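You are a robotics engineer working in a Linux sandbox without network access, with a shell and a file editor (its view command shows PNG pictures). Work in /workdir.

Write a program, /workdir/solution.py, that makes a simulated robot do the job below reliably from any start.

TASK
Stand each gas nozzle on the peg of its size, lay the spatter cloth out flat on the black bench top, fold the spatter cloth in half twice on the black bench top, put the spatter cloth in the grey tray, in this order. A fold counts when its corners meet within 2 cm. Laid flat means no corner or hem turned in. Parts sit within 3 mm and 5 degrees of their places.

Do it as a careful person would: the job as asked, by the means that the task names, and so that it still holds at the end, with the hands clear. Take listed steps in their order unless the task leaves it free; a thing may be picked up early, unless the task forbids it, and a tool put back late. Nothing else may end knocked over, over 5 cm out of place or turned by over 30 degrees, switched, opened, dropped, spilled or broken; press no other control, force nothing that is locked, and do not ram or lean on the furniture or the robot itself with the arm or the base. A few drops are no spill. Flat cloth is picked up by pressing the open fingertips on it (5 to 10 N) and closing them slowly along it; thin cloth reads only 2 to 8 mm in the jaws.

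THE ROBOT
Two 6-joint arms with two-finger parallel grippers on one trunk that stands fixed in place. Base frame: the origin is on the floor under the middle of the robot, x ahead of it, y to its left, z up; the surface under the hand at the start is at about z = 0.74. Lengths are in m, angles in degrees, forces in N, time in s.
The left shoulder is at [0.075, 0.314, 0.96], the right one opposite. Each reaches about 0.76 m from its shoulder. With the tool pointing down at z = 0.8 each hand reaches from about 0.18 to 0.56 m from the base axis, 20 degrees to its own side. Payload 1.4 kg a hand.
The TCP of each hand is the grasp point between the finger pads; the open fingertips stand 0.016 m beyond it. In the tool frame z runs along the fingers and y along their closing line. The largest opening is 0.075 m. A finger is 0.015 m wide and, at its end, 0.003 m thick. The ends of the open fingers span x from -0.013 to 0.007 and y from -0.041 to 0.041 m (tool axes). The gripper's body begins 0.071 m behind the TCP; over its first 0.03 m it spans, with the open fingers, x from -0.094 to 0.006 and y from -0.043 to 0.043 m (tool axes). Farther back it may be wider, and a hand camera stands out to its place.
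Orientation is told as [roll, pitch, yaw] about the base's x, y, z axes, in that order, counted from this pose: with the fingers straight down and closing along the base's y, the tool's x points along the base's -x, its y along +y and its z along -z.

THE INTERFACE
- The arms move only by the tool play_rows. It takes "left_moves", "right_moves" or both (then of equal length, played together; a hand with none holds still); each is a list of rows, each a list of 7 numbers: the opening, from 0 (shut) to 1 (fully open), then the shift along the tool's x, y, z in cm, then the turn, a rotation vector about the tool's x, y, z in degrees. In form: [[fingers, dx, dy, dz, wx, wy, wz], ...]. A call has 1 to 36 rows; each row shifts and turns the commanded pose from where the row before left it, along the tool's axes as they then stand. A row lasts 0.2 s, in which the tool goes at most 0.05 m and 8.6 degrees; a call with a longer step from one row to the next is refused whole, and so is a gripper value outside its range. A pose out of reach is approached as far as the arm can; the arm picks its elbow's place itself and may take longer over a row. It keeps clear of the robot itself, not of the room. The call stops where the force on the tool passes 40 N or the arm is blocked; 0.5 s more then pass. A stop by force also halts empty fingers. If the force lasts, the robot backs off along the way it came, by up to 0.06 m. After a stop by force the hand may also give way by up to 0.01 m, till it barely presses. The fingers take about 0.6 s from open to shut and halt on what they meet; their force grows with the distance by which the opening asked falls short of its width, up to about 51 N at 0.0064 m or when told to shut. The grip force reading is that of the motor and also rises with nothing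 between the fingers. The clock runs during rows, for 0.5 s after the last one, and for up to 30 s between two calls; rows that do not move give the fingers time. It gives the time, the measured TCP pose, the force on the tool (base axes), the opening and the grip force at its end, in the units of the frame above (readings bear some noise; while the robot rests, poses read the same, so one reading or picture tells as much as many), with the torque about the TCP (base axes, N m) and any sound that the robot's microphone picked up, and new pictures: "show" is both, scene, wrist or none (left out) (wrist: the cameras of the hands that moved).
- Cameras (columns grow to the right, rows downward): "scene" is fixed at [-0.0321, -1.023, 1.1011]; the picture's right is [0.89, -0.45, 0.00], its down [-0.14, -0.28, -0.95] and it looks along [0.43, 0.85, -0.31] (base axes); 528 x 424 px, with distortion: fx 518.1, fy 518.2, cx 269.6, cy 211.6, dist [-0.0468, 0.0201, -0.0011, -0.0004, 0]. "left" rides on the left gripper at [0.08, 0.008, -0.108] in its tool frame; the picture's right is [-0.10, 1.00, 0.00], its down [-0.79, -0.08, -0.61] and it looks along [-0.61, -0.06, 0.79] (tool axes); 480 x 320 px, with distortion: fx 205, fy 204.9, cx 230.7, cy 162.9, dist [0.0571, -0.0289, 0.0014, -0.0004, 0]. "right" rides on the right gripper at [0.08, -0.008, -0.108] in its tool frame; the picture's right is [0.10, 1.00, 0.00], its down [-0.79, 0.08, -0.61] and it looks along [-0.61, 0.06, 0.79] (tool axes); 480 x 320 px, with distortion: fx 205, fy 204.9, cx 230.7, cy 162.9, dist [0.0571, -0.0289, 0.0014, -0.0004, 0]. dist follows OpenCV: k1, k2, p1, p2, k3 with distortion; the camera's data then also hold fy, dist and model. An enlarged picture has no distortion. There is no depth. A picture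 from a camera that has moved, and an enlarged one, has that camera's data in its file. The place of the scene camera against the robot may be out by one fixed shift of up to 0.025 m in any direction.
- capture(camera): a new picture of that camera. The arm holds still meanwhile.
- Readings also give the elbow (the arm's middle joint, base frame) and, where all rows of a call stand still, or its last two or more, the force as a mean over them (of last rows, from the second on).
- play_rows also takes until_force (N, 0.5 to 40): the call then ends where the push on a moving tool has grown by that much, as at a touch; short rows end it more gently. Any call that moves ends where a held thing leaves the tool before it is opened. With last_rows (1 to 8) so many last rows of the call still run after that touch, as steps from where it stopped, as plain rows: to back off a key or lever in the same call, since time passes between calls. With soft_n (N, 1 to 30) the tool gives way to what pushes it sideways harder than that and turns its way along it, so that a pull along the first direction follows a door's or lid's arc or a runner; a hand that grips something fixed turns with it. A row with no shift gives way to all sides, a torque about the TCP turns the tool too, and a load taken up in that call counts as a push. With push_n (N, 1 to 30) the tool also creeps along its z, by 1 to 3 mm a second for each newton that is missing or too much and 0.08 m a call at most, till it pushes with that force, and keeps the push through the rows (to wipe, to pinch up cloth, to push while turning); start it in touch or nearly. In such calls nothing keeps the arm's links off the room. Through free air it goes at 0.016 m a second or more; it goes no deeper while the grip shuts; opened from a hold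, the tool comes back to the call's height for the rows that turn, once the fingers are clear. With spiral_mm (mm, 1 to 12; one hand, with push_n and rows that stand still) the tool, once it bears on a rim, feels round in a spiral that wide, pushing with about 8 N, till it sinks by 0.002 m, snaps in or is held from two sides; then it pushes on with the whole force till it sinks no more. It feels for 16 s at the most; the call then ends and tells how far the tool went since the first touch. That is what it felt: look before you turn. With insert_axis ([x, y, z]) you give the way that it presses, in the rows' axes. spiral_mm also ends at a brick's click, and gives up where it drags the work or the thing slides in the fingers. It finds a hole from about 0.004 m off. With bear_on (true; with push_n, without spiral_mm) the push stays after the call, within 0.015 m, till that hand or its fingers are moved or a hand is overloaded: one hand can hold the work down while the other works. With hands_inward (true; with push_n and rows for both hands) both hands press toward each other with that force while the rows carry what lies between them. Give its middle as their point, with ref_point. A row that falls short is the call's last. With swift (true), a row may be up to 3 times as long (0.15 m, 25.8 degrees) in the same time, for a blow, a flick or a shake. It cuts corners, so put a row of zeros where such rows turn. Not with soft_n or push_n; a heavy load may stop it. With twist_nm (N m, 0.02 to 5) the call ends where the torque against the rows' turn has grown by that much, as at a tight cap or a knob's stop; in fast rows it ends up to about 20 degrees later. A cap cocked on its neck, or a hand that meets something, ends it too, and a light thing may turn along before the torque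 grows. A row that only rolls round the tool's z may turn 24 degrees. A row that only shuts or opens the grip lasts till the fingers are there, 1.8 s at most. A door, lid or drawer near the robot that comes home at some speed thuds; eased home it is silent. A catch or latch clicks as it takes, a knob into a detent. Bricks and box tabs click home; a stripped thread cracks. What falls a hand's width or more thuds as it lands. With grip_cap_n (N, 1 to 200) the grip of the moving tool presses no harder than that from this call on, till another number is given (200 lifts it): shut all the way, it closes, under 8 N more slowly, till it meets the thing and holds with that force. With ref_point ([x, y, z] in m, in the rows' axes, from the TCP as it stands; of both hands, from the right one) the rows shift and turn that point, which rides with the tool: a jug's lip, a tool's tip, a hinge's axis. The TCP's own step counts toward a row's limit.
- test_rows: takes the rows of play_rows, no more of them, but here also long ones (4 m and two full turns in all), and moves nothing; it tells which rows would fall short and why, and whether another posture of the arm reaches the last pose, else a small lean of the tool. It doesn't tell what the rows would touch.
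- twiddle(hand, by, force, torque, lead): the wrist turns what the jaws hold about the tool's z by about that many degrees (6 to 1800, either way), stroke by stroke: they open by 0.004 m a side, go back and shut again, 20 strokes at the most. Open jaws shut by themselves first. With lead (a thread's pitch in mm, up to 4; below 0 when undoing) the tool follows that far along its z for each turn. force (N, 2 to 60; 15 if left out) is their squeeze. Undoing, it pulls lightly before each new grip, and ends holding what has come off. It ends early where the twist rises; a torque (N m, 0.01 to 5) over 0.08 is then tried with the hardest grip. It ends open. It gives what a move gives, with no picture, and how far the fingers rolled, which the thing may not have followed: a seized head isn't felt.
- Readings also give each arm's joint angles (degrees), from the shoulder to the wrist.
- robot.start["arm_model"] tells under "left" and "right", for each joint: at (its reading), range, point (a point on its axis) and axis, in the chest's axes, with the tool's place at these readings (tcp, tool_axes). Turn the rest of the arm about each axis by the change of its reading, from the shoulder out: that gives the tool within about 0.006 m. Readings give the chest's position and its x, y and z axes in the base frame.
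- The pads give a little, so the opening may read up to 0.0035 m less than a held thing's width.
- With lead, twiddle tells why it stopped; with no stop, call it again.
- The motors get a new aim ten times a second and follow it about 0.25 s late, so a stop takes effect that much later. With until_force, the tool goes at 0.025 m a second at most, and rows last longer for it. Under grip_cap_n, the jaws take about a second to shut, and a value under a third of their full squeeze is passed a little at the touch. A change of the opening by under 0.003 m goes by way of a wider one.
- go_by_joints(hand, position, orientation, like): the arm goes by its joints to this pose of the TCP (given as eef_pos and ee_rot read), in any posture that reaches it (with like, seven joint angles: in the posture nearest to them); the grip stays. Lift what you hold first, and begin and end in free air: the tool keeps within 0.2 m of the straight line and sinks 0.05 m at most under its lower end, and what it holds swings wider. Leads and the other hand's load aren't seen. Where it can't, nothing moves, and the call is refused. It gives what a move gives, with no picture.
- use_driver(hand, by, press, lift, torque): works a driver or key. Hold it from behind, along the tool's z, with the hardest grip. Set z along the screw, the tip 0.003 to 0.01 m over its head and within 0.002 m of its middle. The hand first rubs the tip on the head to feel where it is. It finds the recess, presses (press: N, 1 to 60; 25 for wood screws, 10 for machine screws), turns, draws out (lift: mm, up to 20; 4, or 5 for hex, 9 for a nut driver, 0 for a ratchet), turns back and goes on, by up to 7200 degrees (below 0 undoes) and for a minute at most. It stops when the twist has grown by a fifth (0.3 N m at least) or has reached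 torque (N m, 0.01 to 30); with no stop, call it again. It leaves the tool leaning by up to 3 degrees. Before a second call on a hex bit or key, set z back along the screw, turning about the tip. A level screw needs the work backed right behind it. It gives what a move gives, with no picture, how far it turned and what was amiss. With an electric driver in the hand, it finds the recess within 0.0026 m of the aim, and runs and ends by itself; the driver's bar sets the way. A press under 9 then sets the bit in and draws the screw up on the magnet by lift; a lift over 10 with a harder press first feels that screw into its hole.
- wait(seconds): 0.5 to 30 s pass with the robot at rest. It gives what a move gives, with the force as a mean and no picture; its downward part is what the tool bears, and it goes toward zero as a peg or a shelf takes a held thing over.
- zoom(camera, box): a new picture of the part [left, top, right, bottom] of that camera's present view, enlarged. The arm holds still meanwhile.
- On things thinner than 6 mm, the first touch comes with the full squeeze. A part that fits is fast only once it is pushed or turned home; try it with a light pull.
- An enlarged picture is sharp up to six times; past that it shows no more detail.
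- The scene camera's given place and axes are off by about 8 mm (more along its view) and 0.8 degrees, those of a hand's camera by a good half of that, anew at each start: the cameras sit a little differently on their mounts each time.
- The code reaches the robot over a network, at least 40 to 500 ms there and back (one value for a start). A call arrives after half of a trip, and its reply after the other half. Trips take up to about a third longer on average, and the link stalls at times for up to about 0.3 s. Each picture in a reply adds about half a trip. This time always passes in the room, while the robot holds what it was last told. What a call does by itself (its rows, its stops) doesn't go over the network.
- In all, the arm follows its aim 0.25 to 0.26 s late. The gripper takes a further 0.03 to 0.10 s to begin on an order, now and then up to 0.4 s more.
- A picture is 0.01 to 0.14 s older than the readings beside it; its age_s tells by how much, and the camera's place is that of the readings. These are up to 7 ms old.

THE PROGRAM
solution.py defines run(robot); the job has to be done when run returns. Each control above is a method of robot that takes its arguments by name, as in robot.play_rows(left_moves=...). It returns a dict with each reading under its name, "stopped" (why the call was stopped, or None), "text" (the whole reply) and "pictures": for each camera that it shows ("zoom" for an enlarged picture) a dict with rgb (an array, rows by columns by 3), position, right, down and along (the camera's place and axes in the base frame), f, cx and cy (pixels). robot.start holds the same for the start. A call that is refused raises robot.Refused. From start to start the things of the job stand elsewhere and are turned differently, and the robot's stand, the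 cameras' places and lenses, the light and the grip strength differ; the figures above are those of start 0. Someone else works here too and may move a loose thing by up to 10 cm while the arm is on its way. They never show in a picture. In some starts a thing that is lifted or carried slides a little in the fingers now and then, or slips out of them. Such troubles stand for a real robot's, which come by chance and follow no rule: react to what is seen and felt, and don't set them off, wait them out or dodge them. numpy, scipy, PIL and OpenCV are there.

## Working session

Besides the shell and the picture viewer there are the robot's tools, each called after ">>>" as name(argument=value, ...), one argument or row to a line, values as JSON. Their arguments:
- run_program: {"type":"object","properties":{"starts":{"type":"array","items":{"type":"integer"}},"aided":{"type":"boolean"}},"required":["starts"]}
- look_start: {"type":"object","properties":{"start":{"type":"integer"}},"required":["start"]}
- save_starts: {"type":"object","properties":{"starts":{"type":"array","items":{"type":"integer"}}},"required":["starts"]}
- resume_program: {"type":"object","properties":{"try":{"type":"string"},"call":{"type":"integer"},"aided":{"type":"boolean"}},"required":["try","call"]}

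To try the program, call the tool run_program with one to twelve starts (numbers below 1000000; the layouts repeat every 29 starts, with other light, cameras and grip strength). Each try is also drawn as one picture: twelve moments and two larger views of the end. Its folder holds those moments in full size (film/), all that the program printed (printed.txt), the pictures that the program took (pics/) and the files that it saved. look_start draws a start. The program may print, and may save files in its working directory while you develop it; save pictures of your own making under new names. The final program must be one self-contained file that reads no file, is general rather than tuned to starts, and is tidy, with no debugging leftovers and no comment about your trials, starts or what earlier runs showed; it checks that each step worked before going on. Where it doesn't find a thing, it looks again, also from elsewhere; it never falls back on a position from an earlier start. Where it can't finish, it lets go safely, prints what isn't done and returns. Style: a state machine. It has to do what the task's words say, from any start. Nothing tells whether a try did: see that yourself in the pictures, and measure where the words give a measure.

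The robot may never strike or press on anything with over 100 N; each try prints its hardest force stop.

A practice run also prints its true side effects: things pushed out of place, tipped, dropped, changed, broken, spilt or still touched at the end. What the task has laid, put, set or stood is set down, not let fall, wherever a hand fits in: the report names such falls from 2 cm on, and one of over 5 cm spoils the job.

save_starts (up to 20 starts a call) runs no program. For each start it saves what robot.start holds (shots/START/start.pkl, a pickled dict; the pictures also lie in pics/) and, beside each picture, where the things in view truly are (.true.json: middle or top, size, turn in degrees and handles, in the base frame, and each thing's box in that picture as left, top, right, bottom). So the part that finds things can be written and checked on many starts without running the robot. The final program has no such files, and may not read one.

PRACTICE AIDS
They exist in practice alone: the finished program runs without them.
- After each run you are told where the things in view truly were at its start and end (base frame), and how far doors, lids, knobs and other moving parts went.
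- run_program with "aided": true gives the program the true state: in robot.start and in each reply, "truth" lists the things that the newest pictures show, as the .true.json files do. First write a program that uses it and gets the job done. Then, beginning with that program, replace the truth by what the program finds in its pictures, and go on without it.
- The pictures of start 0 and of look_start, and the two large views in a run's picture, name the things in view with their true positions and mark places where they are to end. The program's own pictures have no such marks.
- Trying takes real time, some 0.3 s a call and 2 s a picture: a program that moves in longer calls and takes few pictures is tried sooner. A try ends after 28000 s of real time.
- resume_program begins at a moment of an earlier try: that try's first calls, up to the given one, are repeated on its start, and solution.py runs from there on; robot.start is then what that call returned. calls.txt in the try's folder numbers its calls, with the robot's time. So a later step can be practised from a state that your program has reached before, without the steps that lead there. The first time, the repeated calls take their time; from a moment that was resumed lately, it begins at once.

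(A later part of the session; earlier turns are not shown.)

```bash
cd /workdir; cat src/70_cloth.py
```

```text
# ---------------------------------------------------------------- working the cloth

class Pinch:
    """How a corner is taken: the jaws' opening and where they are set against its hems."""

    def __init__(self, opening, along, inward, layers=1):
        self.opening, self.along, self.inward, self.layers = opening, along, inward, layers
        self.top = 0.0015 * layers

    def place(self, corner):
        return corner.inside(self.along, self.inward)

    def goal(self, arm, corner):
        """Both fingertips on the cloth, closing along the first hem."""
        place = self.place(corner)
        return place, arm.tilted(place, wrapped(heading(corner.ways[0]) + 90, 180))

    def find(self, view, guess):
        return guess.on_outline(cloth_edges(view, BENCH + self.top), 0.05)

    def holds(self, arm):
        return arm.width > 0.0009


class FlapPinch(Pinch):
    """For a corner that lies on top of other cloth."""

    def find(self, view, guess):
        return guess.on_cloth(view)


class BlindPinch(Pinch):
    """For a place that is no true corner."""

    def find(self, view, guess):
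        return guess


class EdgePinch:
    """One fingertip stands on the layers; the other pushes their edge toward it from the bench."""

    def __init__(self, opening, bite, rise, least):
        self.opening, self.bite, self.rise, self.least = opening, bite, rise, least
        self.top = max(0.002, rise / 2)

    def goal(self, edge, R):
        inward = edge.ways[1]
        slope = self.rise / self.opening * np.sign(R[:2, 1] @ inward)
        return edge.inside(0, self.bite - self.opening / 2), turn(rolling_axis(R) * slope) @ R

    def holds(self, arm):
        return arm.width > self.least


class ClothWork:
    """Lays the cloth flat, folds it and puts it in the tray."""

    HEM = Pinch(0.045, 0.033, 0.013)
    FLAP = FlapPinch(0.045, 0.031, 0.011, layers=2)
    TIP = BlindPinch(0.045, 0.035, 0.0)
    END = EdgePinch(0.055, 0.044, 0.0025, 0.0009)
    CREASE = EdgePinch(0.058, 0.042, 0.005, 0.002)

    def __init__(self, left, right, room):
        self.left, self.right, self.room = left, right, room
        self.arms = (left, right)
        self.hands = Hands(left, right)
        self.near = max(0.225, room.strip.point(-PLATE[0] / 2)[0] + 0.003)
        self.middle = room.strip.p[1] - 0.275
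        self.near_hem_tried, self.seek_flaps = False, True
        self.leads = {left: 0.002, right: 0.002}  # of the pinch for the first fold past a side's middle

    # ---- looking

    def look(self, arm, around=None, margin=0.0):
        view = arm.look(around, margin)
        view.hide(self.room.strip.space())
        for body in (self.left if arm is self.right else self.right).bodies():
            view.hide(body)
        return view

    def find_tray(self):
        for x, y, yaw in ((0.08, -0.28, -80), (0.0, -0.42, 0), (0.1, -0.1, -80), (0.15, -0.5, -20)):
            view = self.right.look_from([self.near + x, self.middle + y, 1.01], yaw, 0.0)
            self.room.add(view)
            tray = Tray(view)
            if tray.found:
                self.room.tray = tray
                return
        raise Trouble('the tray is not to be seen')

    def overview(self):
        """The cloth's outline as the left camera sees it."""
        self.right.park()
        views = []
        for x, y, yaw in ((0.0, 0.0, 0), (0.12, 0.1, -25), (0.1, -0.08, 20), (0.05, 0.25, -60)):
            self.left.reach_out([self.near + x, max(self.middle, -0.06) + y, 0.99], yaw, 0.0)
            views.append(self.look(self.left))
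            self.room.add(views[-1])
            outline = Outline(views)
            if outline.found and outline.whole:
                break
        if not outline.found:
            raise Trouble('the cloth is not to be seen')
        return outline

    def find_corner(self, arm, guess, pinch):
        """The corner as seen from where the hand is, else from the sides."""
        for yaw in (None, -70 * arm.side, 0, 70 * arm.side):
            if yaw is None and not clear_of_stand(arm.camera(), guess.p - [0.02, 0]):
                continue
            if yaw is not None:
                place = [max(guess.p[0], 0.27), guess.p[1] + 0.02 * np.sign(yaw)]
                arm.travel(*arm.stretched(place, 0.11, pointing(yaw)), height=0.86)
            corner = pinch.find(self.look(arm, [at(guess.p, BENCH)], 0.09), guess)
            if corner is not None:
                return corner
        raise Trouble('a corner of the cloth is not where it was')

    # ---- taking hold

    def take(self, corners, pinch):
        """Pinches the cloth at a corner for each arm named; gives the corners as they lay."""
        corners = dict(corners)
        todo = list(corners)
        for attempt in range(3):
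            hands = Hands(*todo)
            hands.hover([pinch.goal(arm, corners[arm]) for arm in todo], 0.075, pinch.opening)
            for arm in todo:
                corners[arm] = self.find_corner(arm, corners[arm], pinch)
            hands.pinch([pinch.goal(arm, corners[arm]) for arm in todo], pinch.opening,
                        8.0 + attempt, pinch.top)
            todo = [arm for arm in todo if not pinch.holds(arm)]
            if not todo:
                return corners
            Hands(*todo).let_go(pinch.opening, 0.04)
        raise Trouble('the fingers get no hold on the cloth')

    def carry(self, hands, legs, step=0.025):
        hands.go(legs, 0.0, step)
        if min(arm.width for arm in hands.arms) < 0.0004:
            raise Trouble('the cloth has slipped out')

    def put_down(self):
        """Lays whatever cloth the hands hold on the bench and takes them off it."""
        clearance = self.room.clearances()
        holding = [arm for arm in self.arms if arm.grip == 0 and arm.width > 0.0004]
        if holding:
            tips = [arm.tips() for arm in holding]
            back = np.clip(min(tip[0] for tip in tips) - self.near, 0, tips[0][2] - BENCH)
            places = [tip[:2] - [back, 0] for tip in tips]
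            Hands(*holding).follow([[
                tips_at(place, 0.012 if clearance([place])[0] > 0.03 else 0.045, arm.pose()[1])
                for arm, place in zip(holding, places)]], 0.0, 0.015)
            Hands(*holding).let_go()
        for arm in self.arms:
            if arm.tips()[2] < BENCH + 0.06:
                Hands(arm).rise(0.08, arm.grip)

    def abreast(self, places, height, axes):
        """Poses with the fingertips over two places, both tilted forward as far as reach asks."""
        for tilt in range(0, 91, 5):
            forward = turn([0, -np.radians(tilt), 0])
            poses = [tips_at(place, height, forward @ R) for place, R in zip(places, axes)]
            if all(arm.reaches(*pose) for arm, pose in zip(self.arms, poses)):
                return poses
        raise Trouble('the hands do not reach far enough')

    # ---- laying flat

    def choose_place(self):
        """Picks the place for the flat cloth that leaves the most room round it."""
        clearance = self.room.clearances()

        def worth(y):
            sides = round_trip(rectangle((self.near + SHORT / 2 - 0.015, y), 0, SHORT - 0.03, LONG))
            return min(clearance(sides).min(), 0.04) - 0.05 * abs(y)

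        self.middle = max(self.room.strip.p[1] - np.arange(0.24, 0.34, 0.004), key=worth)

    def take_turned_hem(self, free, flap):
        """Takes the free corner and the flap that the other end of its long hem forms."""
        flap = Corner(flap.p, flap.ways[::-1])
        first, second = self.arms if flap.p[1] > free.p[1] else self.arms[::-1]
        self.take({first: flap}, self.FLAP)
        place, R = first.tips(), first.pose()[1]
        aside = first.stretched(free.inside(0.32, 0.08), 0.12, pointing(heading(rolling_axis(R)) / 2))
        self.carry(Hands(first), [[tips_at(place, 0.045, R)], [aside]], 0.02)
        self.take({second: free}, self.HEM)
        Hands(second).rise(0.06, 0.0)
        return 0.362, [self.TURNED * (arm is first) for arm in self.arms]

    def take_hem(self, ends, pinch):
        self.take(zip(self.arms, ends), pinch)
        span = min(0.372, length(self.left.tips() - self.right.tips()) + 0.005)
        return span, [self.TURNED * (end.ways[1][0] < 0) for end in ends]

    def widest_tips(self, outline):
        """Two tips of the outline, far apart and in reach, each with its way inward."""
        pairs = [sorted(pair, key=lambda end: -end.p[1]) for pair in outline.vertex_pairs(0.13, LONG)]
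        if not pairs:
            raise Trouble('the cloth lies in a heap')
        ends = max(pairs, key=lambda pair: pair[0].p[1] - pair[1].p[1] - 0.3 * max(end.p[0] for end in pair))
        return [Corner(end.p, [unit(outline.hull.mean(0) - end.p), end.ways[1]]) for end in ends]

    TURNED = 0.04  # how much sooner a hand lands that holds the hem turned over
    # ahead of the near hem's place, height, narrowing of the span
    LIFT = [(0.12, 0.2, 0.0), (0.24, 0.34, 0.0), (0.35, 0.34, 0.0)]
    DRAPE = [(0.355, 0.27, 0.0), (0.29, 0.235, 0.0), (0.2, 0.175, 0.0), (0.11, 0.11, 0.0), (-0.005, 0.035, 0.0)]
    LAND = [(0.013, 0.009, 0.02)]

    def drape(self, span, leads):
        """Lifts the cloth by its near hem till it hangs, and lays it down toward the robot.

        The hands land moving inward, so that the corners beyond the fingers trail outward.
        """
        for path, step in ((self.LIFT, 0.03), (self.DRAPE, 0.022), (self.LAND, 0.01)):
            self.carry(self.hands, [
                self.abreast([(self.near + x + lead * (height < 0.2), self.middle + arm.side * (span - less) / 2)
                              for arm, lead in zip(self.arms, leads)], height, [pointing(0)] * 2)
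                for x, height, less in path], step)
        self.hands.let_go(0.045, 0.07)

    def smooth(self):
        """Presses on both near corners and draws them apart, which undoes the pinches' ridges."""
        corners = []
        for arm in self.arms:
            guess = Corner(arm.tips()[:2] + [-0.02, 0.025 * arm.side],
                           [np.array([0.0, -arm.side]), np.array([1.0, 0.0])])
            corners.append(self.find_corner(arm, guess, self.HEM))
        starts = [corner.inside(0.013, 0.016) for corner in corners]
        pull = np.clip((LONG - length(corners[0].p - corners[1].p)) / 2, 0, 0.04) + 0.01
        way = unit(starts[0] - starts[1])
        self.hands.slide([[(start + share * (way * pull * arm.side - [0.012, 0]), pointing(0))
                           for arm, start in zip(self.arms, starts)] for share in (0, 0.5, 1)],
                         0.0015, 3.0)

    def lay_flat(self, outline, open_side=None):
        """One pass of hanging the cloth by a long hem and laying it down.

        The near hem is tried first; of a folded cloth, the hem on its open side is taken.
        """
        self.choose_place()
        liked = np.array([-0.006 if self.near_hem_tried else -0.05, 0]) if open_side is None else open_side
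        hems = [(flaw + ends[0].ways[1] @ liked, ends) for flaw, ends in outline.whole_hems()]
        turned = outline.turned_hem()
        self.near_hem_tried = False
        if hems:
            span, leads = self.take_hem(min(hems, key=lambda hem: hem[0])[1], self.HEM)
            self.near_hem_tried = not any(leads)
        elif turned and self.seek_flaps:
            self.seek_flaps = False
            span, leads = self.take_turned_hem(*turned)
        else:
            span, leads = self.take_hem(self.widest_tips(outline), self.TIP)
        self.seek_flaps = True
        self.drape(span, leads)
        if self.near_hem_tried:
            self.smooth()

    @staticmethod
    def is_flat(corners):
        return (np.all(np.abs(side_lengths(corners) - [LONG, SHORT] * 2 - 0.007) < 0.019)
                and max(corner.blunt for corner in corners) < 0.012)

    # ---- the first fold

    RIDGE = 0.045  # the jaws' opening for a pinch in the middle of a side
    LAYING = [(0.12, 0.99), (0.32, 0.88), (0.56, 0.65), (0.8, 0.28), (1.0, 0.0)]

    @staticmethod
    def middle_of(first, second, side):
        """The middle of the edge between two corners; the cloth lies on this side of it."""
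        way = unit(second.p - first.p)
        return Corner((first.p + second.p) / 2, [way, across(way) * side])

    @staticmethod
    def onto_edge(edge, edges):
        along, inward = ((edges - edge.p) @ np.array(edge.ways).T).T
        inward = inward[(np.abs(along) < 0.015) & (np.abs(inward) < 0.05)]
        if len(inward) == 0:
            raise Trouble('an edge of the cloth is not where it was')
        return Corner(edge.inside(0, np.median(inward)), edge.ways)

    def measure_sides(self, corners):
        """The two corners and the middle of each hand's side, as that hand sees them."""
        sides = {self.left: (corners[0], corners[3]), self.right: (corners[1], corners[2])}
        middles = [self.middle_of(*ends, -arm.side) for arm, ends in sides.items()]
        self.hands.hover([(edge.inside(0, 0.02), arm.tilted(edge.p, heading(edge.ways[1])))
                          for arm, edge in zip(self.arms, middles)], 0.078, self.RIDGE)
        for k, (arm, ends) in enumerate(sides.items()):
            edges = cloth_edges(self.look(arm), BENCH + 0.0015)
            sides[arm] = [end.on_outline(edges, 0.05, (0.012, 0.07)) or end for end in ends]
            middles[k] = self.onto_edge(self.middle_of(*sides[arm], -arm.side), edges)
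        return sides, middles

    def imbalance(self, arm, ends):
        """How much longer the near half of the held side is than the far half, or None."""
        edges, tips = cloth_edges(self.look(arm), BENCH + 0.0015), arm.tips()[:2]
        guesses = [Corner(end.p + unit(tips - end.p) * self.RIDGE * 0.7, end.ways) for end in ends]
        near, far = (guess.on_outline(edges, 0.05, (0.008, 0.05)) for guess in guesses)
        if near is None or far is None:
            return None
        return length(near.p - tips) - length(far.p - tips)

    def take_middles(self, corners):
        """Pinches up a ridge at the middle of each short side; gives the places."""
        sides, middles = self.measure_sides(corners)
        places = [edge.inside(self.leads[arm], 0.02) for arm, edge in zip(self.arms, middles)]
        goals = {arm: (place, arm.tilted(place, heading(edge.ways[1])))
                 for arm, place, edge in zip(self.arms, places, middles)}
        todo = list(self.arms)
        for attempt in range(3):
            Hands(*todo).hover([goals[arm] for arm in todo], 0.06, self.RIDGE)
            Hands(*todo).pinch([goals[arm] for arm in todo], self.RIDGE, 8.0 + attempt, 0.0015)
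            todo = [arm for arm in todo if not self.HEM.holds(arm)]
            if not todo:
                break
            Hands(*todo).let_go(self.RIDGE, 0.04)
        self.carry(self.hands, [[tips_at(place, 0.04, R) for place, R in goals.values()]], 0.015)
        self.note = imbalances = [self.imbalance(arm, sides[arm]) or 0.0 for arm in self.arms]
        if np.abs(imbalances).max() > 0.02:
            for arm, imbalance in zip(self.arms, imbalances):
                self.leads[arm] -= 0.18 * imbalance
            raise Trouble('the cloth is not held at its middle')
        return places

    def fold_first(self, corners):
        """Lifts the cloth by the middles of its short sides and lays it down toward the robot.

        The hands come down along an arc, so that both halves trail behind the crease.
        """
        places = self.take_middles(corners)
        end = np.array([max(0.28, self.near), self.middle])
        span = length(self.left.tips()[:2] - self.right.tips()[:2]) + 0.004
        hang = (SHORT - self.RIDGE) / 2 + 0.002
        axes = [pointing(heading(places[1] - places[0]) + half) for half in (0, 180)]
        self.carry(self.hands, [self.abreast(places, height, axes) for height in (0.07, hang + 0.03)], 0.02)

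        def leg(share, height):
            tilt = turn([0, -np.radians(25 * share), 0])
            return self.abreast([end + [(hang + 0.09) * (1 - share), arm.side * span / 2]
                                 for arm in self.arms], height,
                                [tilt @ pointing(-90 * arm.side) for arm in self.arms])

        self.carry(self.hands, [leg(0.0, hang + 0.03)], 0.02)
        self.carry(self.hands, [leg(share, 0.012 + (hang - 0.012) * rise)
                                for share, rise in self.LAYING], 0.015)
        self.hands.let_go(0.025)

    @staticmethod
    def is_halved(corners, slack=1.0):
        """Whether the outline, seen along the crease, is that of the cloth with its corners met."""
        near, crease, far, hems = (side_lengths(corners) - [SHORT / 2, LONG] * 2) / slack
        return (max(abs(near), abs(far)) < 0.017 and abs(near + far) < 0.022
                and abs(crease) < 0.025 and -0.02 < hems < 0.035)

    # ---- turning on the bench

    def slide_round(self, start, ends, size, fingers, top):
        """Slides the folded cloth from a (middle, yaw) to the best of the (cost, middle, yaw)."""
        clearance = self.room.clearances()

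        def room(middle, yaw):
            sides = round_trip(rectangle(middle, yaw, *size))
            return min(clearance(sides).min(), sides[:, 0].min() - self.near + 0.035, 0.02)

        _, *end = max(ends, key=lambda option: room(*option[1:]) - option[0])
        offsets = np.mgrid[-4:5, -4:9].reshape(2, -1).T * 0.01
        legs = []
        for share in np.linspace(0, 1, 7):
            middle, yaw = (first + (last - first) * share for first, last in zip(start, end))
            if 0 < share < 1:
                middle = middle + max(offsets, key=lambda o: room(middle + o, yaw) - 0.3 * length(o))
            goals = [fingers(arm, middle, yaw, share) for arm in self.arms]
            legs.append([(place, arm.stretched(place, 0.0, R)[1])
                         for arm, (place, R) in zip(self.arms, goals)])
        self.hands.slide(legs, top)
        return end[0]

    def turn_lengthways(self, corners):
        """Turns the once folded cloth till its long side points ahead."""
        def fingers(arm, middle, yaw, share):
            place = middle - direction(yaw) * 0.125 * arm.side
            return place, arm.leaning(at(place, 0), pointing(yaw + 45 - 45 * arm.side), 20 * share)

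        ends = [(1e-4 * abs(yaw + 10) + 0.05 * abs(y),
                 np.array([self.near + np.sin(np.radians(-yaw)) * SHORT / 4 + direction(yaw)[0] * LONG / 2, y]), yaw)
                for y in self.middle + np.arange(-0.2, 0.15, 0.01) for yaw in range(-35, 1, 5)]
        self.slide_round(middle_and_yaw(corners), ends, (LONG, SHORT / 2), fingers, 0.003)

    def turn_to_tray(self, corners):
        """Turns the twice folded cloth till its last crease faces the tray."""
        def fingers(arm, middle, yaw, share):
            return middle + direction(yaw + 40) * 0.085 * arm.side, pointing(np.clip(yaw - 50, -50, 55))

        tray = self.room.tray
        ends = [(4e-4 * abs(off) + 0.1 * (far - 0.3) + 0.1 * abs(aside),
                 tray.p + direction(tray.yaw + 90 + off) * far + [aside, 0], tray.yaw + 90 + off)
                for off in range(-20, 21, 5) for far in (0.3, 0.32) for aside in (-0.03, 0, 0.03)]
        return self.slide_round(middle_and_yaw(corners), ends, (LONG / 2, SHORT / 2), fingers, 0.005)

    # ---- the second fold

    INSET = 0.02  # of the fingers from the long sides
    DRAW = 0.9
    OVER = np.array([-0.008, 0.010])

    def facing(self, places, height, way):
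        """Poses of both hands that face each other and close along the way."""
        return [tips_at(place, height, pointing(heading(way) - 90 * arm.side, 28))
                for arm, place in zip(self.arms, places)]

    def take_end(self, corners, way, pinch):
        """Pinches all layers at the near end; gives the corners as they lay."""
        ends = list(corners[:2])
        axes = [R for _, R in self.facing([end.p for end in ends], 0.0, way)]

        def goals():
            return [pinch.goal(Corner(end.p - across(way) * arm.side * self.INSET, [across(way), way]), R)
                    for arm, end, R in zip(self.arms, ends, axes)]

        self.hands.hover(goals(), 0.06, pinch.opening)
        for k, arm in enumerate(self.arms):
            edges = cloth_edges(self.look(arm, [at(ends[k].p, BENCH)], 0.07), BENCH + pinch.top * 1.5)
            ends[k] = ends[k].on_outline(edges, 0.05) or ends[k]
        self.hands.pinch(goals(), pinch.opening, 9.0, pinch.top, [way * self.DRAW] * 2, pinch.rise)
        return ends

    def find_far_end(self, guesses, within):
        """The far corners, each as its own hand sees it, else as the other hand does."""
        edges = [cloth_edges(self.look(arm)) for arm in self.arms]
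        return [guess.on_outline(edges[k], within, (0.01, 0.06))
                or guess.on_outline(edges[1 - k], within, (0.01, 0.06))
                for k, guess in enumerate(guesses)]

    def lower_halves(self, far, way):
        """The length of the cloth between the crease and the far end, at each hand's side."""
        lengths = []
        for arm, corner in zip(self.arms, far):
            edges = cloth_edges(self.look(arm), BENCH + 0.008) - corner.p
            side = edges[np.abs(edges @ across(way) * arm.side + 0.015) < 0.025]
            lengths.append(-(side @ way).min() if len(side) else np.nan)
        return lengths

    def fold_second(self, corners):
        """Carries the near end over onto the far end, which the lift first draws into reach."""
        way = unit(corners[0].ways[1] + corners[1].ways[1])
        ends = self.take_end(corners, way, self.END)
        tips = np.array([arm.tips()[:2] for arm in self.arms])
        holds = np.array([[(end.p - place) @ way, (place - ends[0].p) @ across(way)]
                          for place, end in zip(tips, ends)]) + self.OVER
        base = tips - way * max(0.0, tips[:, 0].min() - 0.265) / way[0]
        self.carry(self.hands, [self.facing(tips, 0.05, way)], 0.015)
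        self.carry(self.hands, [self.facing(base + way * ahead, height, way) for ahead, height in
                                ((0.0, 0.1), (0.0, 0.25), (0.01, 0.17), (0.06, 0.12))], 0.02)
        far = [Corner(place + way * 0.24 + across(way) * arm.side * 0.025,
                      [-across(way) * arm.side, -way]) for arm, place in zip(self.arms, base)]
        for within, path in ((0.1, ((0.08, 0.08), (0.035, 0.045))), (0.03, ((0.012, 0.022), (0.0, 0.018)))):
            found = self.find_far_end(far, within)
            if found[0] is None and within > 0.05:
                raise Trouble('the far end of the cloth is not to be seen')
            far[0] = found[0] or far[0]
            if None not in found and abs(length(found[0].p - found[1].p) - SHORT / 2) < 0.03:
                way = -across(unit(found[0].p - found[1].p))
            far[1] = Corner(far[0].p - across(way) * SHORT / 2, far[1].ways)
            goals = far[0].p + holds @ np.array([way, across(way)])
            self.carry(self.hands, [self.facing(goals - way * short, height, way) for short, height in path],
                       0.015)
        self.hands.follow([self.facing(goals, 0.016, way)], 0.0, 0.01)
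        self.note = self.lower_halves(far, way)
        (self.comb_out if self.COMB else self.shed)(goals, way)
        return far[0].p - way * LONG / 4 - across(way) * SHORT / 4

    def shed(self, places, way):
        """Opens the jaws and draws them forward off the end, which lays it out."""
        self.hands.play(self.hands.grips([0.1, 0.2, 0.3, 0.3]))
        self.hands.go([self.facing(places + way * ahead, up, way)
                       for ahead, up in ((0.025, 0.016), (0.05, 0.02), (0.07, 0.05), (0.05, 0.11))], 0.3, 0.01)

    COMB = (0.009, 0.011, 0.095)

    def comb_out(self, places, way):
        """Lets the end go. The right hand holds the cloth down while the left jaws draw it flat."""
        left, right = Hands(self.left), Hands(self.right)
        play, height, far = self.COMB
        right.play(right.grips([0.1, 0.2, 0.3, 0.3]))
        right.go([self.facing(places + way * ahead, up, way)[1:]
                  for ahead, up in ((0.025, 0.02), (0.05, 0.05), (0.05, 0.11))], 0.3, 0.012)
        pin, R = places[0] - way * 0.125 - across(way) * 0.035, pointing(heading(way) + 90, 30)
        right.go([[tips_at(pin - across(way) * aside, up, R)]
                  for aside, up in ((0.1, 0.11), (0.0, 0.07))], 0.0, 0.025)
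        right.set_down([(pin, R)], 0.005, 6.0)
        grip = (self.left.width + play) / FULL_OPENING
        left.play(left.grips([grip] * 3))
        for share in (0.5, 1.0):
            left.follow([self.facing(places + way * far * share, height, way)[:1]], grip, 0.006)
        left.play(left.grips([0.3, 0.4, 0.4]))
        left.follow([self.facing(places + way * (far + 0.02), up, way)[:1] for up in (0.03, 0.1)], 0.4, 0.015)
        right.lift_off(6.0)

    WIPE = (0.12, 2.0, 12.0)

    def wipe(self, corners, strokes=2):
        """Holds the cloth down where its creases meet and strokes the layers out to their corners."""
        left, right = Hands(self.left), Hands(self.right)
        first, force, weight = self.WIPE
        hub, way = corners[1].p, unit(corners[3].p - corners[0].p + corners[2].p - corners[1].p)
        slant, far = unit(corners[3].p - hub), length(corners[3].p - hub)
        axes = [R for _, R in self.facing([hub, hub], 0.0, way)]
        pin = (hub + slant * 0.04, axes[1])
        stroke = [[(place, self.left.stretched(place, 0.0, axes[0])[1])]
                  for place in hub + np.linspace(first + 0.04, far + 0.005, 5)[:, None] * slant]
        self.hands.hover([stroke[0][0], pin], 0.06, 0.0)
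        right.set_down([pin], 0.006, weight)
        for _ in range(strokes):
            left.slide(stroke, 0.005, force)
        right.lift_off(weight)

    # ---- into the tray

    def packet(self, place):
        """The folded cloth's outline as the right camera sees it."""
        self.left.park()
        self.right.reach_out(at(place - [0.05, 0.03], 0.95), 0, 0.0)
        outline = Outline([self.look(self.right)], BENCH + 0.005)
        if not outline.found:
            raise Trouble('the cloth is not to be seen')
        return outline

    @staticmethod
    def is_quartered(corners, slack=1.0):
        lengths = side_lengths(corners) - [SHORT / 2 + 0.005, LONG / 2 + 0.008] * 2
        return np.abs(lengths).max() < 0.025 * slack

    def faces_tray(self, corners):
        middle, yaw = middle_and_yaw(corners)
        tray = self.room.tray
        return abs(yaw - 90 - tray.yaw) < 32 and abs((middle - tray.p) @ across(tray.way)) < 0.08

    def is_in_tray(self):
        """Whether the whole outline of the cloth is seen inside the tray's rim."""
        tray = self.room.tray
        self.right.reach_out(at(tray.p - [0.08, 0], 0.98), 0, 0.0)
        outline = Outline([self.look(self.right)], BENCH + 0.015)
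        if not outline.found:
            raise Trouble('the cloth is not to be seen')
        self.note = np.abs((outline.hull - tray.p) @ np.array([tray.way, across(tray.way)]).T).max()
        return self.note < TRAY_SIDE / 2 + 0.012

    def put_in_tray(self, corners):
        """Draws the folded cloth by the middle of its last crease low over the tray's rim."""
        arm, tray, pinch = self.right, self.room.tray, self.CREASE
        hands, edge = Hands(arm), self.middle_of(corners[0], corners[1], 1)
        if self.room.clearances()([edge.inside(0, -0.02)])[0] < 0.015:
            raise Trouble('the folded cloth lies too near the tray')
        for attempt in range(3):
            R = arm.tilted(edge.p, heading(edge.ways[0]))
            hands.hover([pinch.goal(edge, R)], 0.075, pinch.opening)
            view = self.look(arm, [at(edge.p, BENCH)], 0.07)
            edge = self.onto_edge(edge, cloth_edges(view, BENCH + 0.008))
            hands.pinch([pinch.goal(edge, R)], pinch.opening, 10.0 + attempt, pinch.top,
                        [edge.ways[1] * self.DRAW], pinch.rise)
            if pinch.holds(arm):
                break
            hands.let_go(pinch.opening, 0.04)
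        else:
            raise Trouble('the fingers get no hold on the folded cloth')
        start, end = arm.tips()[:2], tray.p + tray.way * 0.09
        yaws = heading(edge.ways[0]), tray.yaw
        legs = [[arm.stretched(start + (end - start) * share, height,
                               pointing(np.interp(share, (0, 1), yaws)))]
                for share, height in ((0.0, 0.03), (0.05, 0.07), (0.2, 0.08), (0.8, 0.08), (1.0, 0.05),
                                      (1.0, 0.022))]
        self.carry(hands, legs[:5], 0.02)
        self.carry(hands, legs[5:], 0.015)
        hands.let_go(0.026, 0.14)
```

```bash
cd /workdir; cat src/25_cloth.py src/40_hands.py src/50_survey.py
```

```text
# ---------------------------------------------------------------- the bench and the tray

class Room:
    """A map of what stands in the way on the bench: pale things, the tray and the strip."""

    GRID = Grid((0.05, -0.85), (1.0, 0.95), 0.005)

    def __init__(self, strip):
        self.strip, self.tray = strip, None
        self.pale, self.bare = np.zeros((2, *self.GRID.shape), bool)

    def add(self, view):
        lightness, plain = view.pale()
        lightness, seen = view.from_above(lightness, self.GRID, BENCH)
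        plain = seen & (view.from_above(plain.astype(np.uint8), self.GRID, BENCH)[0] > 0)
        pale = (plain & (lightness > 0.5)).astype(np.uint8)
        things = np.zeros_like(pale)
        for contour in cv2.findContours(pale, cv2.RETR_EXTERNAL, cv2.CHAIN_APPROX_SIMPLE)[0]:
            if cv2.contourArea(contour) * self.GRID.step ** 2 > 0.003:
                cv2.fillConvexPoly(things, cv2.convexHull(contour), 1)
        self.pale |= things > 0
        self.bare |= plain & (things == 0) & (np.abs(lightness) < 0.3)

    def clearances(self, low_things=True):
        """A function that gives the distance of points from the things; negative inside."""
        taken = (self.pale & ~self.bare).astype(np.uint8)
        taken = cv2.morphologyEx(taken, cv2.MORPH_OPEN, np.ones((3, 3)))
        taken = cv2.morphologyEx(taken, cv2.MORPH_CLOSE, np.ones((15, 15)))
        boxes = [rectangle(self.strip.p, np.degrees(self.strip.pose[2]), *PLATE[:2])]
        boxes += [self.tray.corners] if self.tray else []
        for box in boxes if low_things else []:
            cv2.fillConvexPoly(taken, self.GRID.cell(box)[:, ::-1].round().astype(np.int32), 1)
        distances = np.minimum(cv2.distanceTransform(1 - taken, cv2.DIST_L2, 5), 100)
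        distances -= cv2.distanceTransform(taken, cv2.DIST_L2, 5)
        return lambda points: self.GRID.step * map_coordinates(
            distances, self.GRID.cell(points).T, order=1, mode='nearest')


class Tray:
    """The tray as a pale square; its way is the axis that points most to the right."""

    def __init__(self, view):
        lightness, plain = view.pale()
        votes = np.where(plain, np.clip(lightness * 4 - 0.8, -0.4, 1), 0)
        size, z = (TRAY_SIDE, TRAY_SIDE), BENCH + TRAY_HEIGHT
        grid = Grid(view.p[:2] - 0.6, view.p[:2] + 0.6, 0.008)
        _, place, yaw = best_box(view, votes, grid, z, size, range(-45, 45, 6))
        grid = Grid(place - 0.24, place + 0.24, 0.003)
        match, self.p, yaw = best_box(view, votes, grid, z, size, np.arange(-6, 7, 1.5) + yaw)
        self.yaw = wrapped(yaw, 90)
        self.way = -across(direction(self.yaw))
        self.corners = rectangle(self.p, self.yaw, *size)
        self.match, self.found = match, match > 0.6


# ---------------------------------------------------------------- the cloth in the picture

def cloth_mask(view):
    orange = ((view.warmth > 0.14) & (view.redness > 0.28 * view.warmth)
              & (view.redness < 0.85 * view.warmth) & (view.hidden == 0))
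    return cv2.morphologyEx(orange.astype(np.uint8), cv2.MORPH_OPEN, np.ones((3, 3)))


def cloth_patches(view, z):
    """The contours of all large pieces of cloth in the picture."""
    contours, _ = cv2.findContours(cloth_mask(view), cv2.RETR_EXTERNAL, cv2.CHAIN_APPROX_NONE)
    least = min(0.01 * view.hidden.size, (0.04 * view.f / (view.p[2] - z)) ** 2)
    return [contour[:, 0] for contour in contours if cv2.contourArea(contour) > least]


def cloth_edges(view, z=BENCH + 0.002):
    """Points of the cloth's outline that are really seen, on a level plane."""
    pixels = np.vstack(cloth_patches(view, z) + [np.zeros((0, 2), int)])
    margin = 2 * int(2 + view.f / 80) + 1
    blind = cv2.dilate(view.hidden, np.ones((margin, margin)))
    blind[:3] = blind[-3:] = blind[:, :3] = blind[:, -3:] = 1
    return view.on_plane(pixels[blind[pixels[:, 1], pixels[:, 0]] == 0], z)[:, :2]


def fitted_line(points, way):
    """A point on the line through the points, and its direction as near as may be to the way."""
    line = cv2.fitLine(points.astype(np.float32), cv2.DIST_L1, 0, 1e-4, 1e-3).ravel().astype(float)
    return line[2:], line[:2] * np.sign(line[:2] @ way)


class Corner:
    """A corner of the cloth and the ways in which its two hems leave it."""

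    def __init__(self, p, ways, blunt=0.0):
        self.p, self.ways, self.blunt = p, ways, blunt

    @property
    def angle(self):
        return float(np.degrees(np.arccos(np.clip(self.ways[0] @ self.ways[1], -1, 1))))

    def inside(self, first, second):
        """The place so far along the first hem and so far along the second."""
        return self.p + self.ways[0] * first + self.ways[1] * second

    def on_outline(self, edges, within=0.04, span=(0.006, 0.05)):
        """This corner as these outline points show it, or None."""
        near = edges[np.linalg.norm(edges - self.p, axis=1) < within + span[1]]
        if len(near) < 10:
            return None
        tip = near[np.argmin(near @ (self.ways[0] + self.ways[1]))]
        offsets = edges - tip
        distances = np.linalg.norm(offsets, axis=1)
        lines = []
        for way, other in (self.ways, self.ways[::-1]):
            hem = edges[(distances > span[0]) & (distances < span[1])
                        & (offsets @ way > offsets @ other)]
            if len(hem) < 5 or np.ptp(hem @ way) < 0.012:
                return None
            lines.append(fitted_line(hem, way))
        corner = Corner(tip, [way for _, way in lines])
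        if length(tip - self.p) > within or not 50 < corner.angle < 130:
            return None
        normals = np.array([across(way) for _, way in lines])
        crossing = np.linalg.solve(normals, [across(way) @ point for point, way in lines])
        corner.blunt = float(np.linalg.norm(near - crossing, axis=1).min())
        corner.p = crossing if corner.blunt < 0.006 else tip
        return corner

    def on_cloth(self, view, within=0.05):
        """This corner where it lies on top of other cloth, found by its hems' shadows, or None."""
        grid = Grid(self.p - 0.12, self.p + 0.12, 0.001)
        inner = cv2.erode(cloth_mask(view), np.ones((9, 9))).astype(np.float32)
        light, seen = view.from_above(view.light, grid, BENCH + 0.004)
        inner = view.from_above(inner, grid, BENCH + 0.004)[0] * seen
        around = (cv2.GaussianBlur(light * inner, (0, 0), 4)
                  / (cv2.GaussianBlur(inner, (0, 0), 4) + 1e-3))
        dark = (around - cv2.GaussianBlur(light, (0, 0), 0.8)) * (inner > 0.99)
        dark = np.clip(dark / np.sqrt((dark ** 2).sum() / (inner.sum() + 1) + 1e-12), -1.0, 1.0)
        steps = np.arange(-within, within, grid.step)
        places = self.p + np.stack(np.meshgrid(steps, steps), -1).reshape(-1, 2)
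        scores, ways = [], []
        for way in self.ways:
            trials = [direction(heading(way) + off) for off in range(-18, 19, 2)]
            lines = np.array([map_coordinates(
                dark, grid.cell(places[:, None] + np.linspace(0.002, 0.06, 30)[:, None] * trial).T,
                order=1).mean(0) for trial in trials])
            scores.append(lines.max(0))
            ways.append(np.array(trials)[lines.argmax(0)])
        best = np.argmax(np.sqrt(np.maximum(scores, 0)).sum(0))
        corner = Corner(places[best], [way[best] for way in ways])
        corner.score = [score[best] for score in scores]
        return corner if min(corner.score) > 0.2 else None


def middle_and_yaw(corners):
    """Of the cloth with these corners; the yaw is that from its near side to its far side."""
    places = np.array([corner.p for corner in corners])
    return places.mean(0), heading(places[2:].sum(0) - places[:2].sum(0))


def side_lengths(corners):
    """Of the near, right, far and left side."""
    return np.array([length(corners[k].p - corners[k - 3].p) for k in range(4)])


class Outline:
    """The cloth's outline on the bench, from views of one camera."""

    GRID = Grid((0.05, -0.85), (0.95, 0.6), 0.002)

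    def __init__(self, views, z=BENCH + 0.002):
        cloth, seen = np.zeros((2, *self.GRID.shape), bool)
        for view in views:
            mask = np.zeros_like(view.hidden)
            cv2.drawContours(mask, [patch[:, None] for patch in cloth_patches(view, z)], -1, 1, -1)
            mask, shown = view.from_above(mask, self.GRID, z)
            cloth |= shown & (mask > 0)
            seen |= shown
        _, labels, boxes, _ = cv2.connectedComponentsWithStats(
            cv2.dilate(cloth.astype(np.uint8), np.ones((25, 25))))
        self.found = len(boxes) > 1
        if not self.found:
            return
        cloth &= labels == 1 + boxes[1:, 4].argmax()
        points = self.GRID.place(np.argwhere(cloth)).astype(np.float32)
        self.hull = cv2.convexHull(points)[:, 0].astype(float)
        self.area = cv2.contourArea(self.hull.astype(np.float32))
        edges = np.vstack([cloth_edges(view, z) for view in views])
        low, high = self.hull.min(0) - 0.01, self.hull.max(0) + 0.01
        self.edges = edges[((edges > low) & (edges < high)).all(1)]
        blind = cv2.dilate((~seen).astype(np.uint8), np.ones((7, 7)))
        self.whole = not blind[tuple(self.GRID.cell(self.polygon()).round().astype(int).T)].any()

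    def polygon(self):
        return cv2.approxPolyDP(self.hull.astype(np.float32), 0.012, True)[:, 0].astype(float)

    def lengthways(self, yaw):
        """The heading of the outline's longer axis, as near as may be to this yaw."""
        _, size, angle = cv2.minAreaRect(self.hull.astype(np.float32))
        return yaw + wrapped(angle + 90 * (size[1] > size[0]) - yaw, 180)

    def corners(self, yaw=0.0):
        """Near left, near right, far right and far left corner as seen along about this yaw."""
        middle, size, angle = cv2.minAreaRect(self.hull.astype(np.float32))
        quarters = round((yaw - angle) / 90)
        box = rectangle(middle, angle + 90 * quarters, *(size[::-1] if quarters % 2 else size))
        corners = []
        for k, (sideways, lengthways) in enumerate([(1, 3), (0, 2), (3, 1), (2, 0)]):
            guess = Corner(box[k], [unit(box[sideways] - box[k]), unit(box[lengthways] - box[k])])
            corner = guess.on_outline(self.edges, 0.07, (0.025, 0.09))
            if corner is None:
                guess.blunt = float(np.linalg.norm(self.hull - guess.p, axis=1).min())
            corners.append(corner or guess)
        return corners

    def vertex_pairs(self, least, most):
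        """Pairs of the outline's vertices so far apart, as corners of a hem that would join them."""
        polygon, middle = self.polygon(), self.hull.mean(0)
        for first, second in itertools.combinations(polygon, 2):
            if least < length(second - first) < most:
                way = unit(second - first)
                inward = across(way) * np.sign(across(way) @ (middle - first))
                yield Corner(first, [way, inward]), Corner(second, [-way, inward])

    def whole_hems(self):
        """The long hems that lie out with both their corners, each with a measure of its flaws."""
        hems = []
        for guesses in self.vertex_pairs(LONG - 0.07, LONG + 0.04):
            ends = [guess.on_outline(self.edges, 0.03, (0.01, 0.07)) for guess in guesses]
            if None in ends or ((self.hull - guesses[0].p) @ guesses[0].ways[1]).min() < -0.04:
                continue
            skew = max(abs(wrapped(heading(way) - heading(guessed)))
                       for end, guess in zip(ends, guesses) for way, guessed in zip(end.ways, guess.ways))
            flaw = (max(0.0, LONG - length(ends[0].p - ends[1].p)) + skew / 1500
                    + max(end.blunt for end in ends))
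            if skew < 30 and flaw < 0.08:
                hems.append((flaw, sorted(ends, key=lambda end: -end.p[1])))
        return hems

    def turned_hem(self):
        """The best square corner, and where the other end of its long hem lies if turned in."""
        polygon, options = self.polygon(), []
        for k, vertex in enumerate(polygon):
            ways = [unit(polygon[(k + step) % len(polygon)] - vertex) for step in (1, -1)]
            for guess in (Corner(vertex, ways), Corner(vertex, ways[::-1])):
                corner = guess.on_outline(self.edges, 0.03, (0.01, 0.14))
                if corner is not None:
                    opposite = np.linalg.norm(self.hull - corner.inside(LONG, SHORT), axis=1).min()
                    options.append((abs(corner.angle - 90) / 200 + opposite, corner))
        if not options:
            return None
        free = min(options, key=lambda option: option[0])[1]
        inward = across(free.ways[0]) * np.sign(across(free.ways[0]) @ free.ways[1])
        along, deep = ((self.edges - free.p) @ way for way in (free.ways[0], inward))
        hem_end = along[np.abs(deep) < 0.01].max()
        crease = self.edges[(deep > 0.015) & (deep < 0.15) & (along > hem_end - 0.03)]
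        if len(crease) < 5:
            return None
        origin, way = fitted_line(crease, inward)
        ways = [mirrored(hem, np.zeros(2), way) for hem in (-free.ways[0], inward)]
        return free, Corner(mirrored(free.inside(LONG, 0), origin, way), ways)


# ---------------------------------------------------------------- handling cloth

STILL = [0.0] * 6


class Hands:
    """One or two arms that move in step."""

    def __init__(self, *arms):
        self.arms, self.link = arms, arms[0].link

    def follow(self, legs, grip, step=0.03, **options):
        """Goes through legs of one pose for each arm."""
        counts, last = [], [arm.pose() for arm in self.arms]
        legs = [[arm.eased(np.asarray(p, float), R) for arm, (p, R) in zip(self.arms, leg)] for leg in legs]
        for leg in legs:
            counts.append(max(row_count(np.subtract(p, p0), turn_vector(R0.T @ R), step)
                              for (p0, R0), (p, R) in zip(last, leg)))
            last = leg
        return self.link.play({arm: arm.rows([(*leg[k], grip) for leg in legs], counts=counts)
                               for k, arm in enumerate(self.arms)}, **options)

    def go(self, legs, grip, step=0.03):
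        """Like follow, but makes sure that the hands get there."""
        for _ in range(3):
            stopped = self.follow(legs, grip, step)
            if stopped:
                raise Trouble(f'a move was stopped: {stopped}')
            gaps = [length(arm.pose()[0] - p) for arm, (p, _) in zip(self.arms, legs[-1])]
            if max(gaps) < 0.025:
                return
            legs = legs[-1:]
        raise Trouble('the hands do not get to their places')

    def hover(self, goals, height, opening):
        """Brings the fingertips over (place, axes), by way of a safe height."""
        ends = [tips_at(place, height, R) for place, R in goals]
        poses, legs = [arm.pose() for arm in self.arms], []
        if max(length((p - end)[:2]) for (p, _), (end, _) in zip(poses, ends)) > 0.06:
            legs.append([(at(p, max(p[2], 0.86)), R) for p, R in poses])
            legs.append([([max(end[0], 0.3), end[1] + 0.02 * arm.side, 0.87], R)
                         for arm, (end, R) in zip(self.arms, ends)])
        self.go(legs + [ends], opening / FULL_OPENING, 0.045)

    def nudge(self, changes, grip, count):
        """Rows that shift and turn each arm's command by a small change (base axes)."""
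        moves = {}
        for arm, change in zip(self.arms, changes):
            R = arm.reading()[1]
            moves[arm] = [[grip, *(R.T @ change[:3] * 100 / count),
                           *np.degrees(R.T @ change[3:] / count)]] * count
        return moves

    def play(self, *parts):
        return self.link.play({arm: sum((part[arm] for part in parts), []) for arm in self.arms})

    def grips(self, values):
        return {arm: [[value, *STILL] for value in values] for arm in self.arms}

    def press(self, goals, opening, force, top):
        """Sets the open fingertips down at (place, axes) so that both bear alike."""
        grip = opening / FULL_OPENING
        slopes = [R[2, 1] for _, R in goals]
        goals = [(place, turn(rolling_axis(R) * arm.roll) @ R)
                 for arm, (place, R) in zip(self.arms, goals)]
        for height, step in ((0.04, 0.03), (0.012, 0.015), (0.012, 0.015)):
            self.follow([[tips_at(place, top + height, R) for place, R in goals]], grip, step)
        gaps = [np.r_[tips_at(place, top, R)[0] - arm.pose()[0], turn_vector(R @ arm.pose()[1].T)]
                for arm, (place, R) in zip(self.arms, goals)]
        presses = [arm.yielding(force) for arm in self.arms]
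        self.play(self.nudge(gaps, grip, 4), self.nudge(presses, grip, 6), self.grips([grip] * 2))
        rolls = [0.0] * len(self.arms)
        for _ in range(7):
            changes = []
            for k, arm in enumerate(self.arms):
                lack, lean = force - arm.value('ft_force')[2], arm.tip_moment()
                uneven = abs(lean) > 0.25 * force * opening and lack < force / 2
                if uneven and rolls[k] is not None:
                    turned = rolls[k] * lean < 0
                    roll = -rolls[k] / 2 if turned else rolls[k] or np.sign(lean) * 0.011
                    rolls[k] = roll if abs(roll) > 0.004 else None
                else:
                    roll = 0.0
                changes.append(arm.yielding(np.clip(lack, -6, 6) * (abs(lack) > 2))
                               + np.r_[0, 0, 0, rolling_axis(arm.pose()[1]) * roll])
            if not np.any(changes):
                break
            self.play(self.nudge(changes, grip, 2), self.grips([grip]))
        for arm, slope in zip(self.arms, slopes):
            arm.roll = float(np.clip(arm.pose()[1][2, 1] - slope, -0.035, 0.035))
        return presses

    def closing(self, arm, count, draw, rise):
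        """Rows that shut the jaws; with a draw, that fingertip stands still and higher by the rise."""
        R, width = arm.reading()[1], arm.width
        widths = np.linspace(width, 0, count + 1)
        rolls = np.diff(np.minimum(rise / np.maximum(widths, 0.001), 0.18)) * np.sign(R[:2, 1] @ draw)
        rows = []
        for grip, roll in zip(widths[1:] / FULL_OPENING, rolls):
            swing = rolling_axis(R) * roll
            shift = at(draw, 0) * width / 2 / count - np.cross(swing, R[:, 2] * TIP)
            rows.append([min(grip, 1.0), *(R.T @ shift * 100), *np.degrees(R.T @ swing)])
            R = turn(swing) @ R
        return rows

    def pinch(self, goals, opening, force=8.0, top=0.002, draws=None, rise=0.0):
        """Presses the open fingertips on the cloth and shuts them slowly along it."""
        presses = self.press(goals, opening, force, top)
        draws = draws or [np.zeros(2)] * len(self.arms)
        for _ in range(3):
            count = int(max(arm.width for arm in self.arms) / 0.0045) + 1
            closing = {arm: self.closing(arm, count, draw, rise) for arm, draw in zip(self.arms, draws)}
            if not self.play(closing, self.grips([0.0] * 2)):
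                break
            again = self.nudge(presses, 0.0, 4)
            self.play({arm: [[arm.width / FULL_OPENING, *row[1:]] for row in rows]
                       for arm, rows in again.items()})
        self.play(self.nudge([-press for press in presses], 0.0, 3))

    def let_go(self, opening=0.04, rise=0.08):
        grip = opening / FULL_OPENING
        self.play(self.grips([grip * share for share in (0.25, 0.5, 0.75, 1, 1)]))
        self.rise(rise, grip)

    def rise(self, height, grip):
        self.follow([[(p + UP * height, R) for p, R in (arm.pose() for arm in self.arms)]], grip, 0.02)

    def set_down(self, goals, top, force):
        """Brings the shut fingertips down on the cloth at (place, axes) to bear with this force."""
        for _ in range(2):
            self.follow([[tips_at(place, top + 0.012, R) for place, R in goals]], 0.0, 0.015)
        changes = [np.r_[0, 0, BENCH + top - arm.tips()[2], 0, 0, 0] + arm.yielding(force)
                   for arm in self.arms]
        self.play(self.nudge(changes, 0.0, 5), self.grips([0.0] * 2))

    def lift_off(self, force, height=0.09):
        self.play(self.nudge([np.r_[0, 0, 0.006, 0, 0, 0] - arm.yielding(force)
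                              for arm in self.arms], 0.0, 3))
        self.rise(height, 0.0)

    def slide(self, legs, top, force=4.0):
        """Presses the shut fingertips on the cloth and takes it through legs of (place, axes)."""
        self.hover(legs[0], 0.06, 0.0)
        self.set_down(legs[0], top, force)
        for leg in legs[1:]:
            lacks = [np.clip(force - arm.value('ft_force')[2], -4, 3) for arm in self.arms]
            goals = [tips_at(place, arm.tips()[2] - BENCH, R) for arm, (place, R) in zip(self.arms, leg)]
            extra = [arm.yielding(0.7 * lack) for arm, lack in zip(self.arms, lacks)]
            self.follow([[(p + more[:3], turn(more[3:]) @ R)
                          for (p, R), more in zip(goals, extra)]], 0.0, 0.012)
        self.lift_off(force)


# ---------------------------------------------------------------- the survey

class Survey:
    """Finds the peg strip and learns from it how the hands lie against their readings."""

    FIRST_LOOKS = [(0.33, 0.22, 75), (0.33, 0.40, -75), (0.33, 0.05, 75), (0.40, 0.30, 0),
                   (0.25, 0.45, 0), (0.30, -0.05, 0)]
    # along and across the strip, the camera's distance, the hand's yaw
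    LEFT_LOOKS = [(0.0, 0.06, 0.3, 70), (-0.03, 0.08, 0.27, -75), (0.05, 0.0, 0.24, -10),
                  (-0.08, -0.02, 0.22, -40)]
    # the hand's place against the strip's near end, its height and its yaw
    RIGHT_LOOKS = [(0.08, -0.2, 0.93, 75), (0.02, -0.13, 0.86, 20), (0.12, -0.1, 0.88, 45),
                   (0.04, -0.17, 0.92, -30)]

    def __init__(self, left, right):
        self.left, self.right = left, right
        self.calibration, self.views = None, []

    @property
    def strip(self):
        return self.calibration.strip

    def make(self):
        self.right.park()
        self.views = [self.find_strip()]
        for x, y, distance, yaw in self.LEFT_LOOKS:
            self.take(self.left.look_at(self.strip.point(x, y), distance, yaw))
        self.left.park()
        for x, y, z, yaw in self.RIGHT_LOOKS:
            p = at(self.strip.point(-PLATE[0] / 2) + [x, y, 0], z)
            self.take(self.right.look_from(p, yaw))
        return self.refine()

    def find_strip(self):
        for x, y, yaw in self.FIRST_LOOKS:
            view = self.left.look_from([x, y, 0.97], yaw)
            rough = spot_strip(view)
            if rough is None:
                continue
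            ways = [Strip(*rough.pose[:2], rough.pose[2] + half) for half in (0, np.pi)]
            fit, strip = max(((way.search(view, (0.012, 0.04)), way) for way in ways),
                             key=lambda pair: pair[0].hits)
            if fit.share > 0.5 and fit.hits > 60:
                self.calibration = Calibration([self.left, self.right], strip)
                self.calibration.add(view, fit)
                return view
        raise Trouble('the peg strip is not to be seen')

    def take(self, view):
        if view is not None:
            self.views.append(view)
            self.learn(view, (0.008, 0.04))

    def learn(self, view, sigma):
        fit = self.strip.search(view.arm.placed(view), sigma)
        if fit.share > 0.5 and fit.hits > 40:
            self.calibration.add(view, fit)
            return True
        return False

    def refine(self):
        """Goes through all views again with the cameras' mounts measured."""
        arms = [self.left, self.right]
        for arm in arms:
            arm.find_fingers([view for view in self.views if view.arm is arm])
        self.calibration = Calibration(arms, self.strip)
        found = [self.strip.search(view.arm.placed(view), (0.006, 0.02)) for view in self.views]
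        good = [(view, fit) for view, fit in zip(self.views, found)
                if fit.share > 0.5 and fit.hits > 40]
        self.calibration.add_all(good)
        return all(sum(view.arm is arm for view, _ in good) >= 2 for arm in arms)
```

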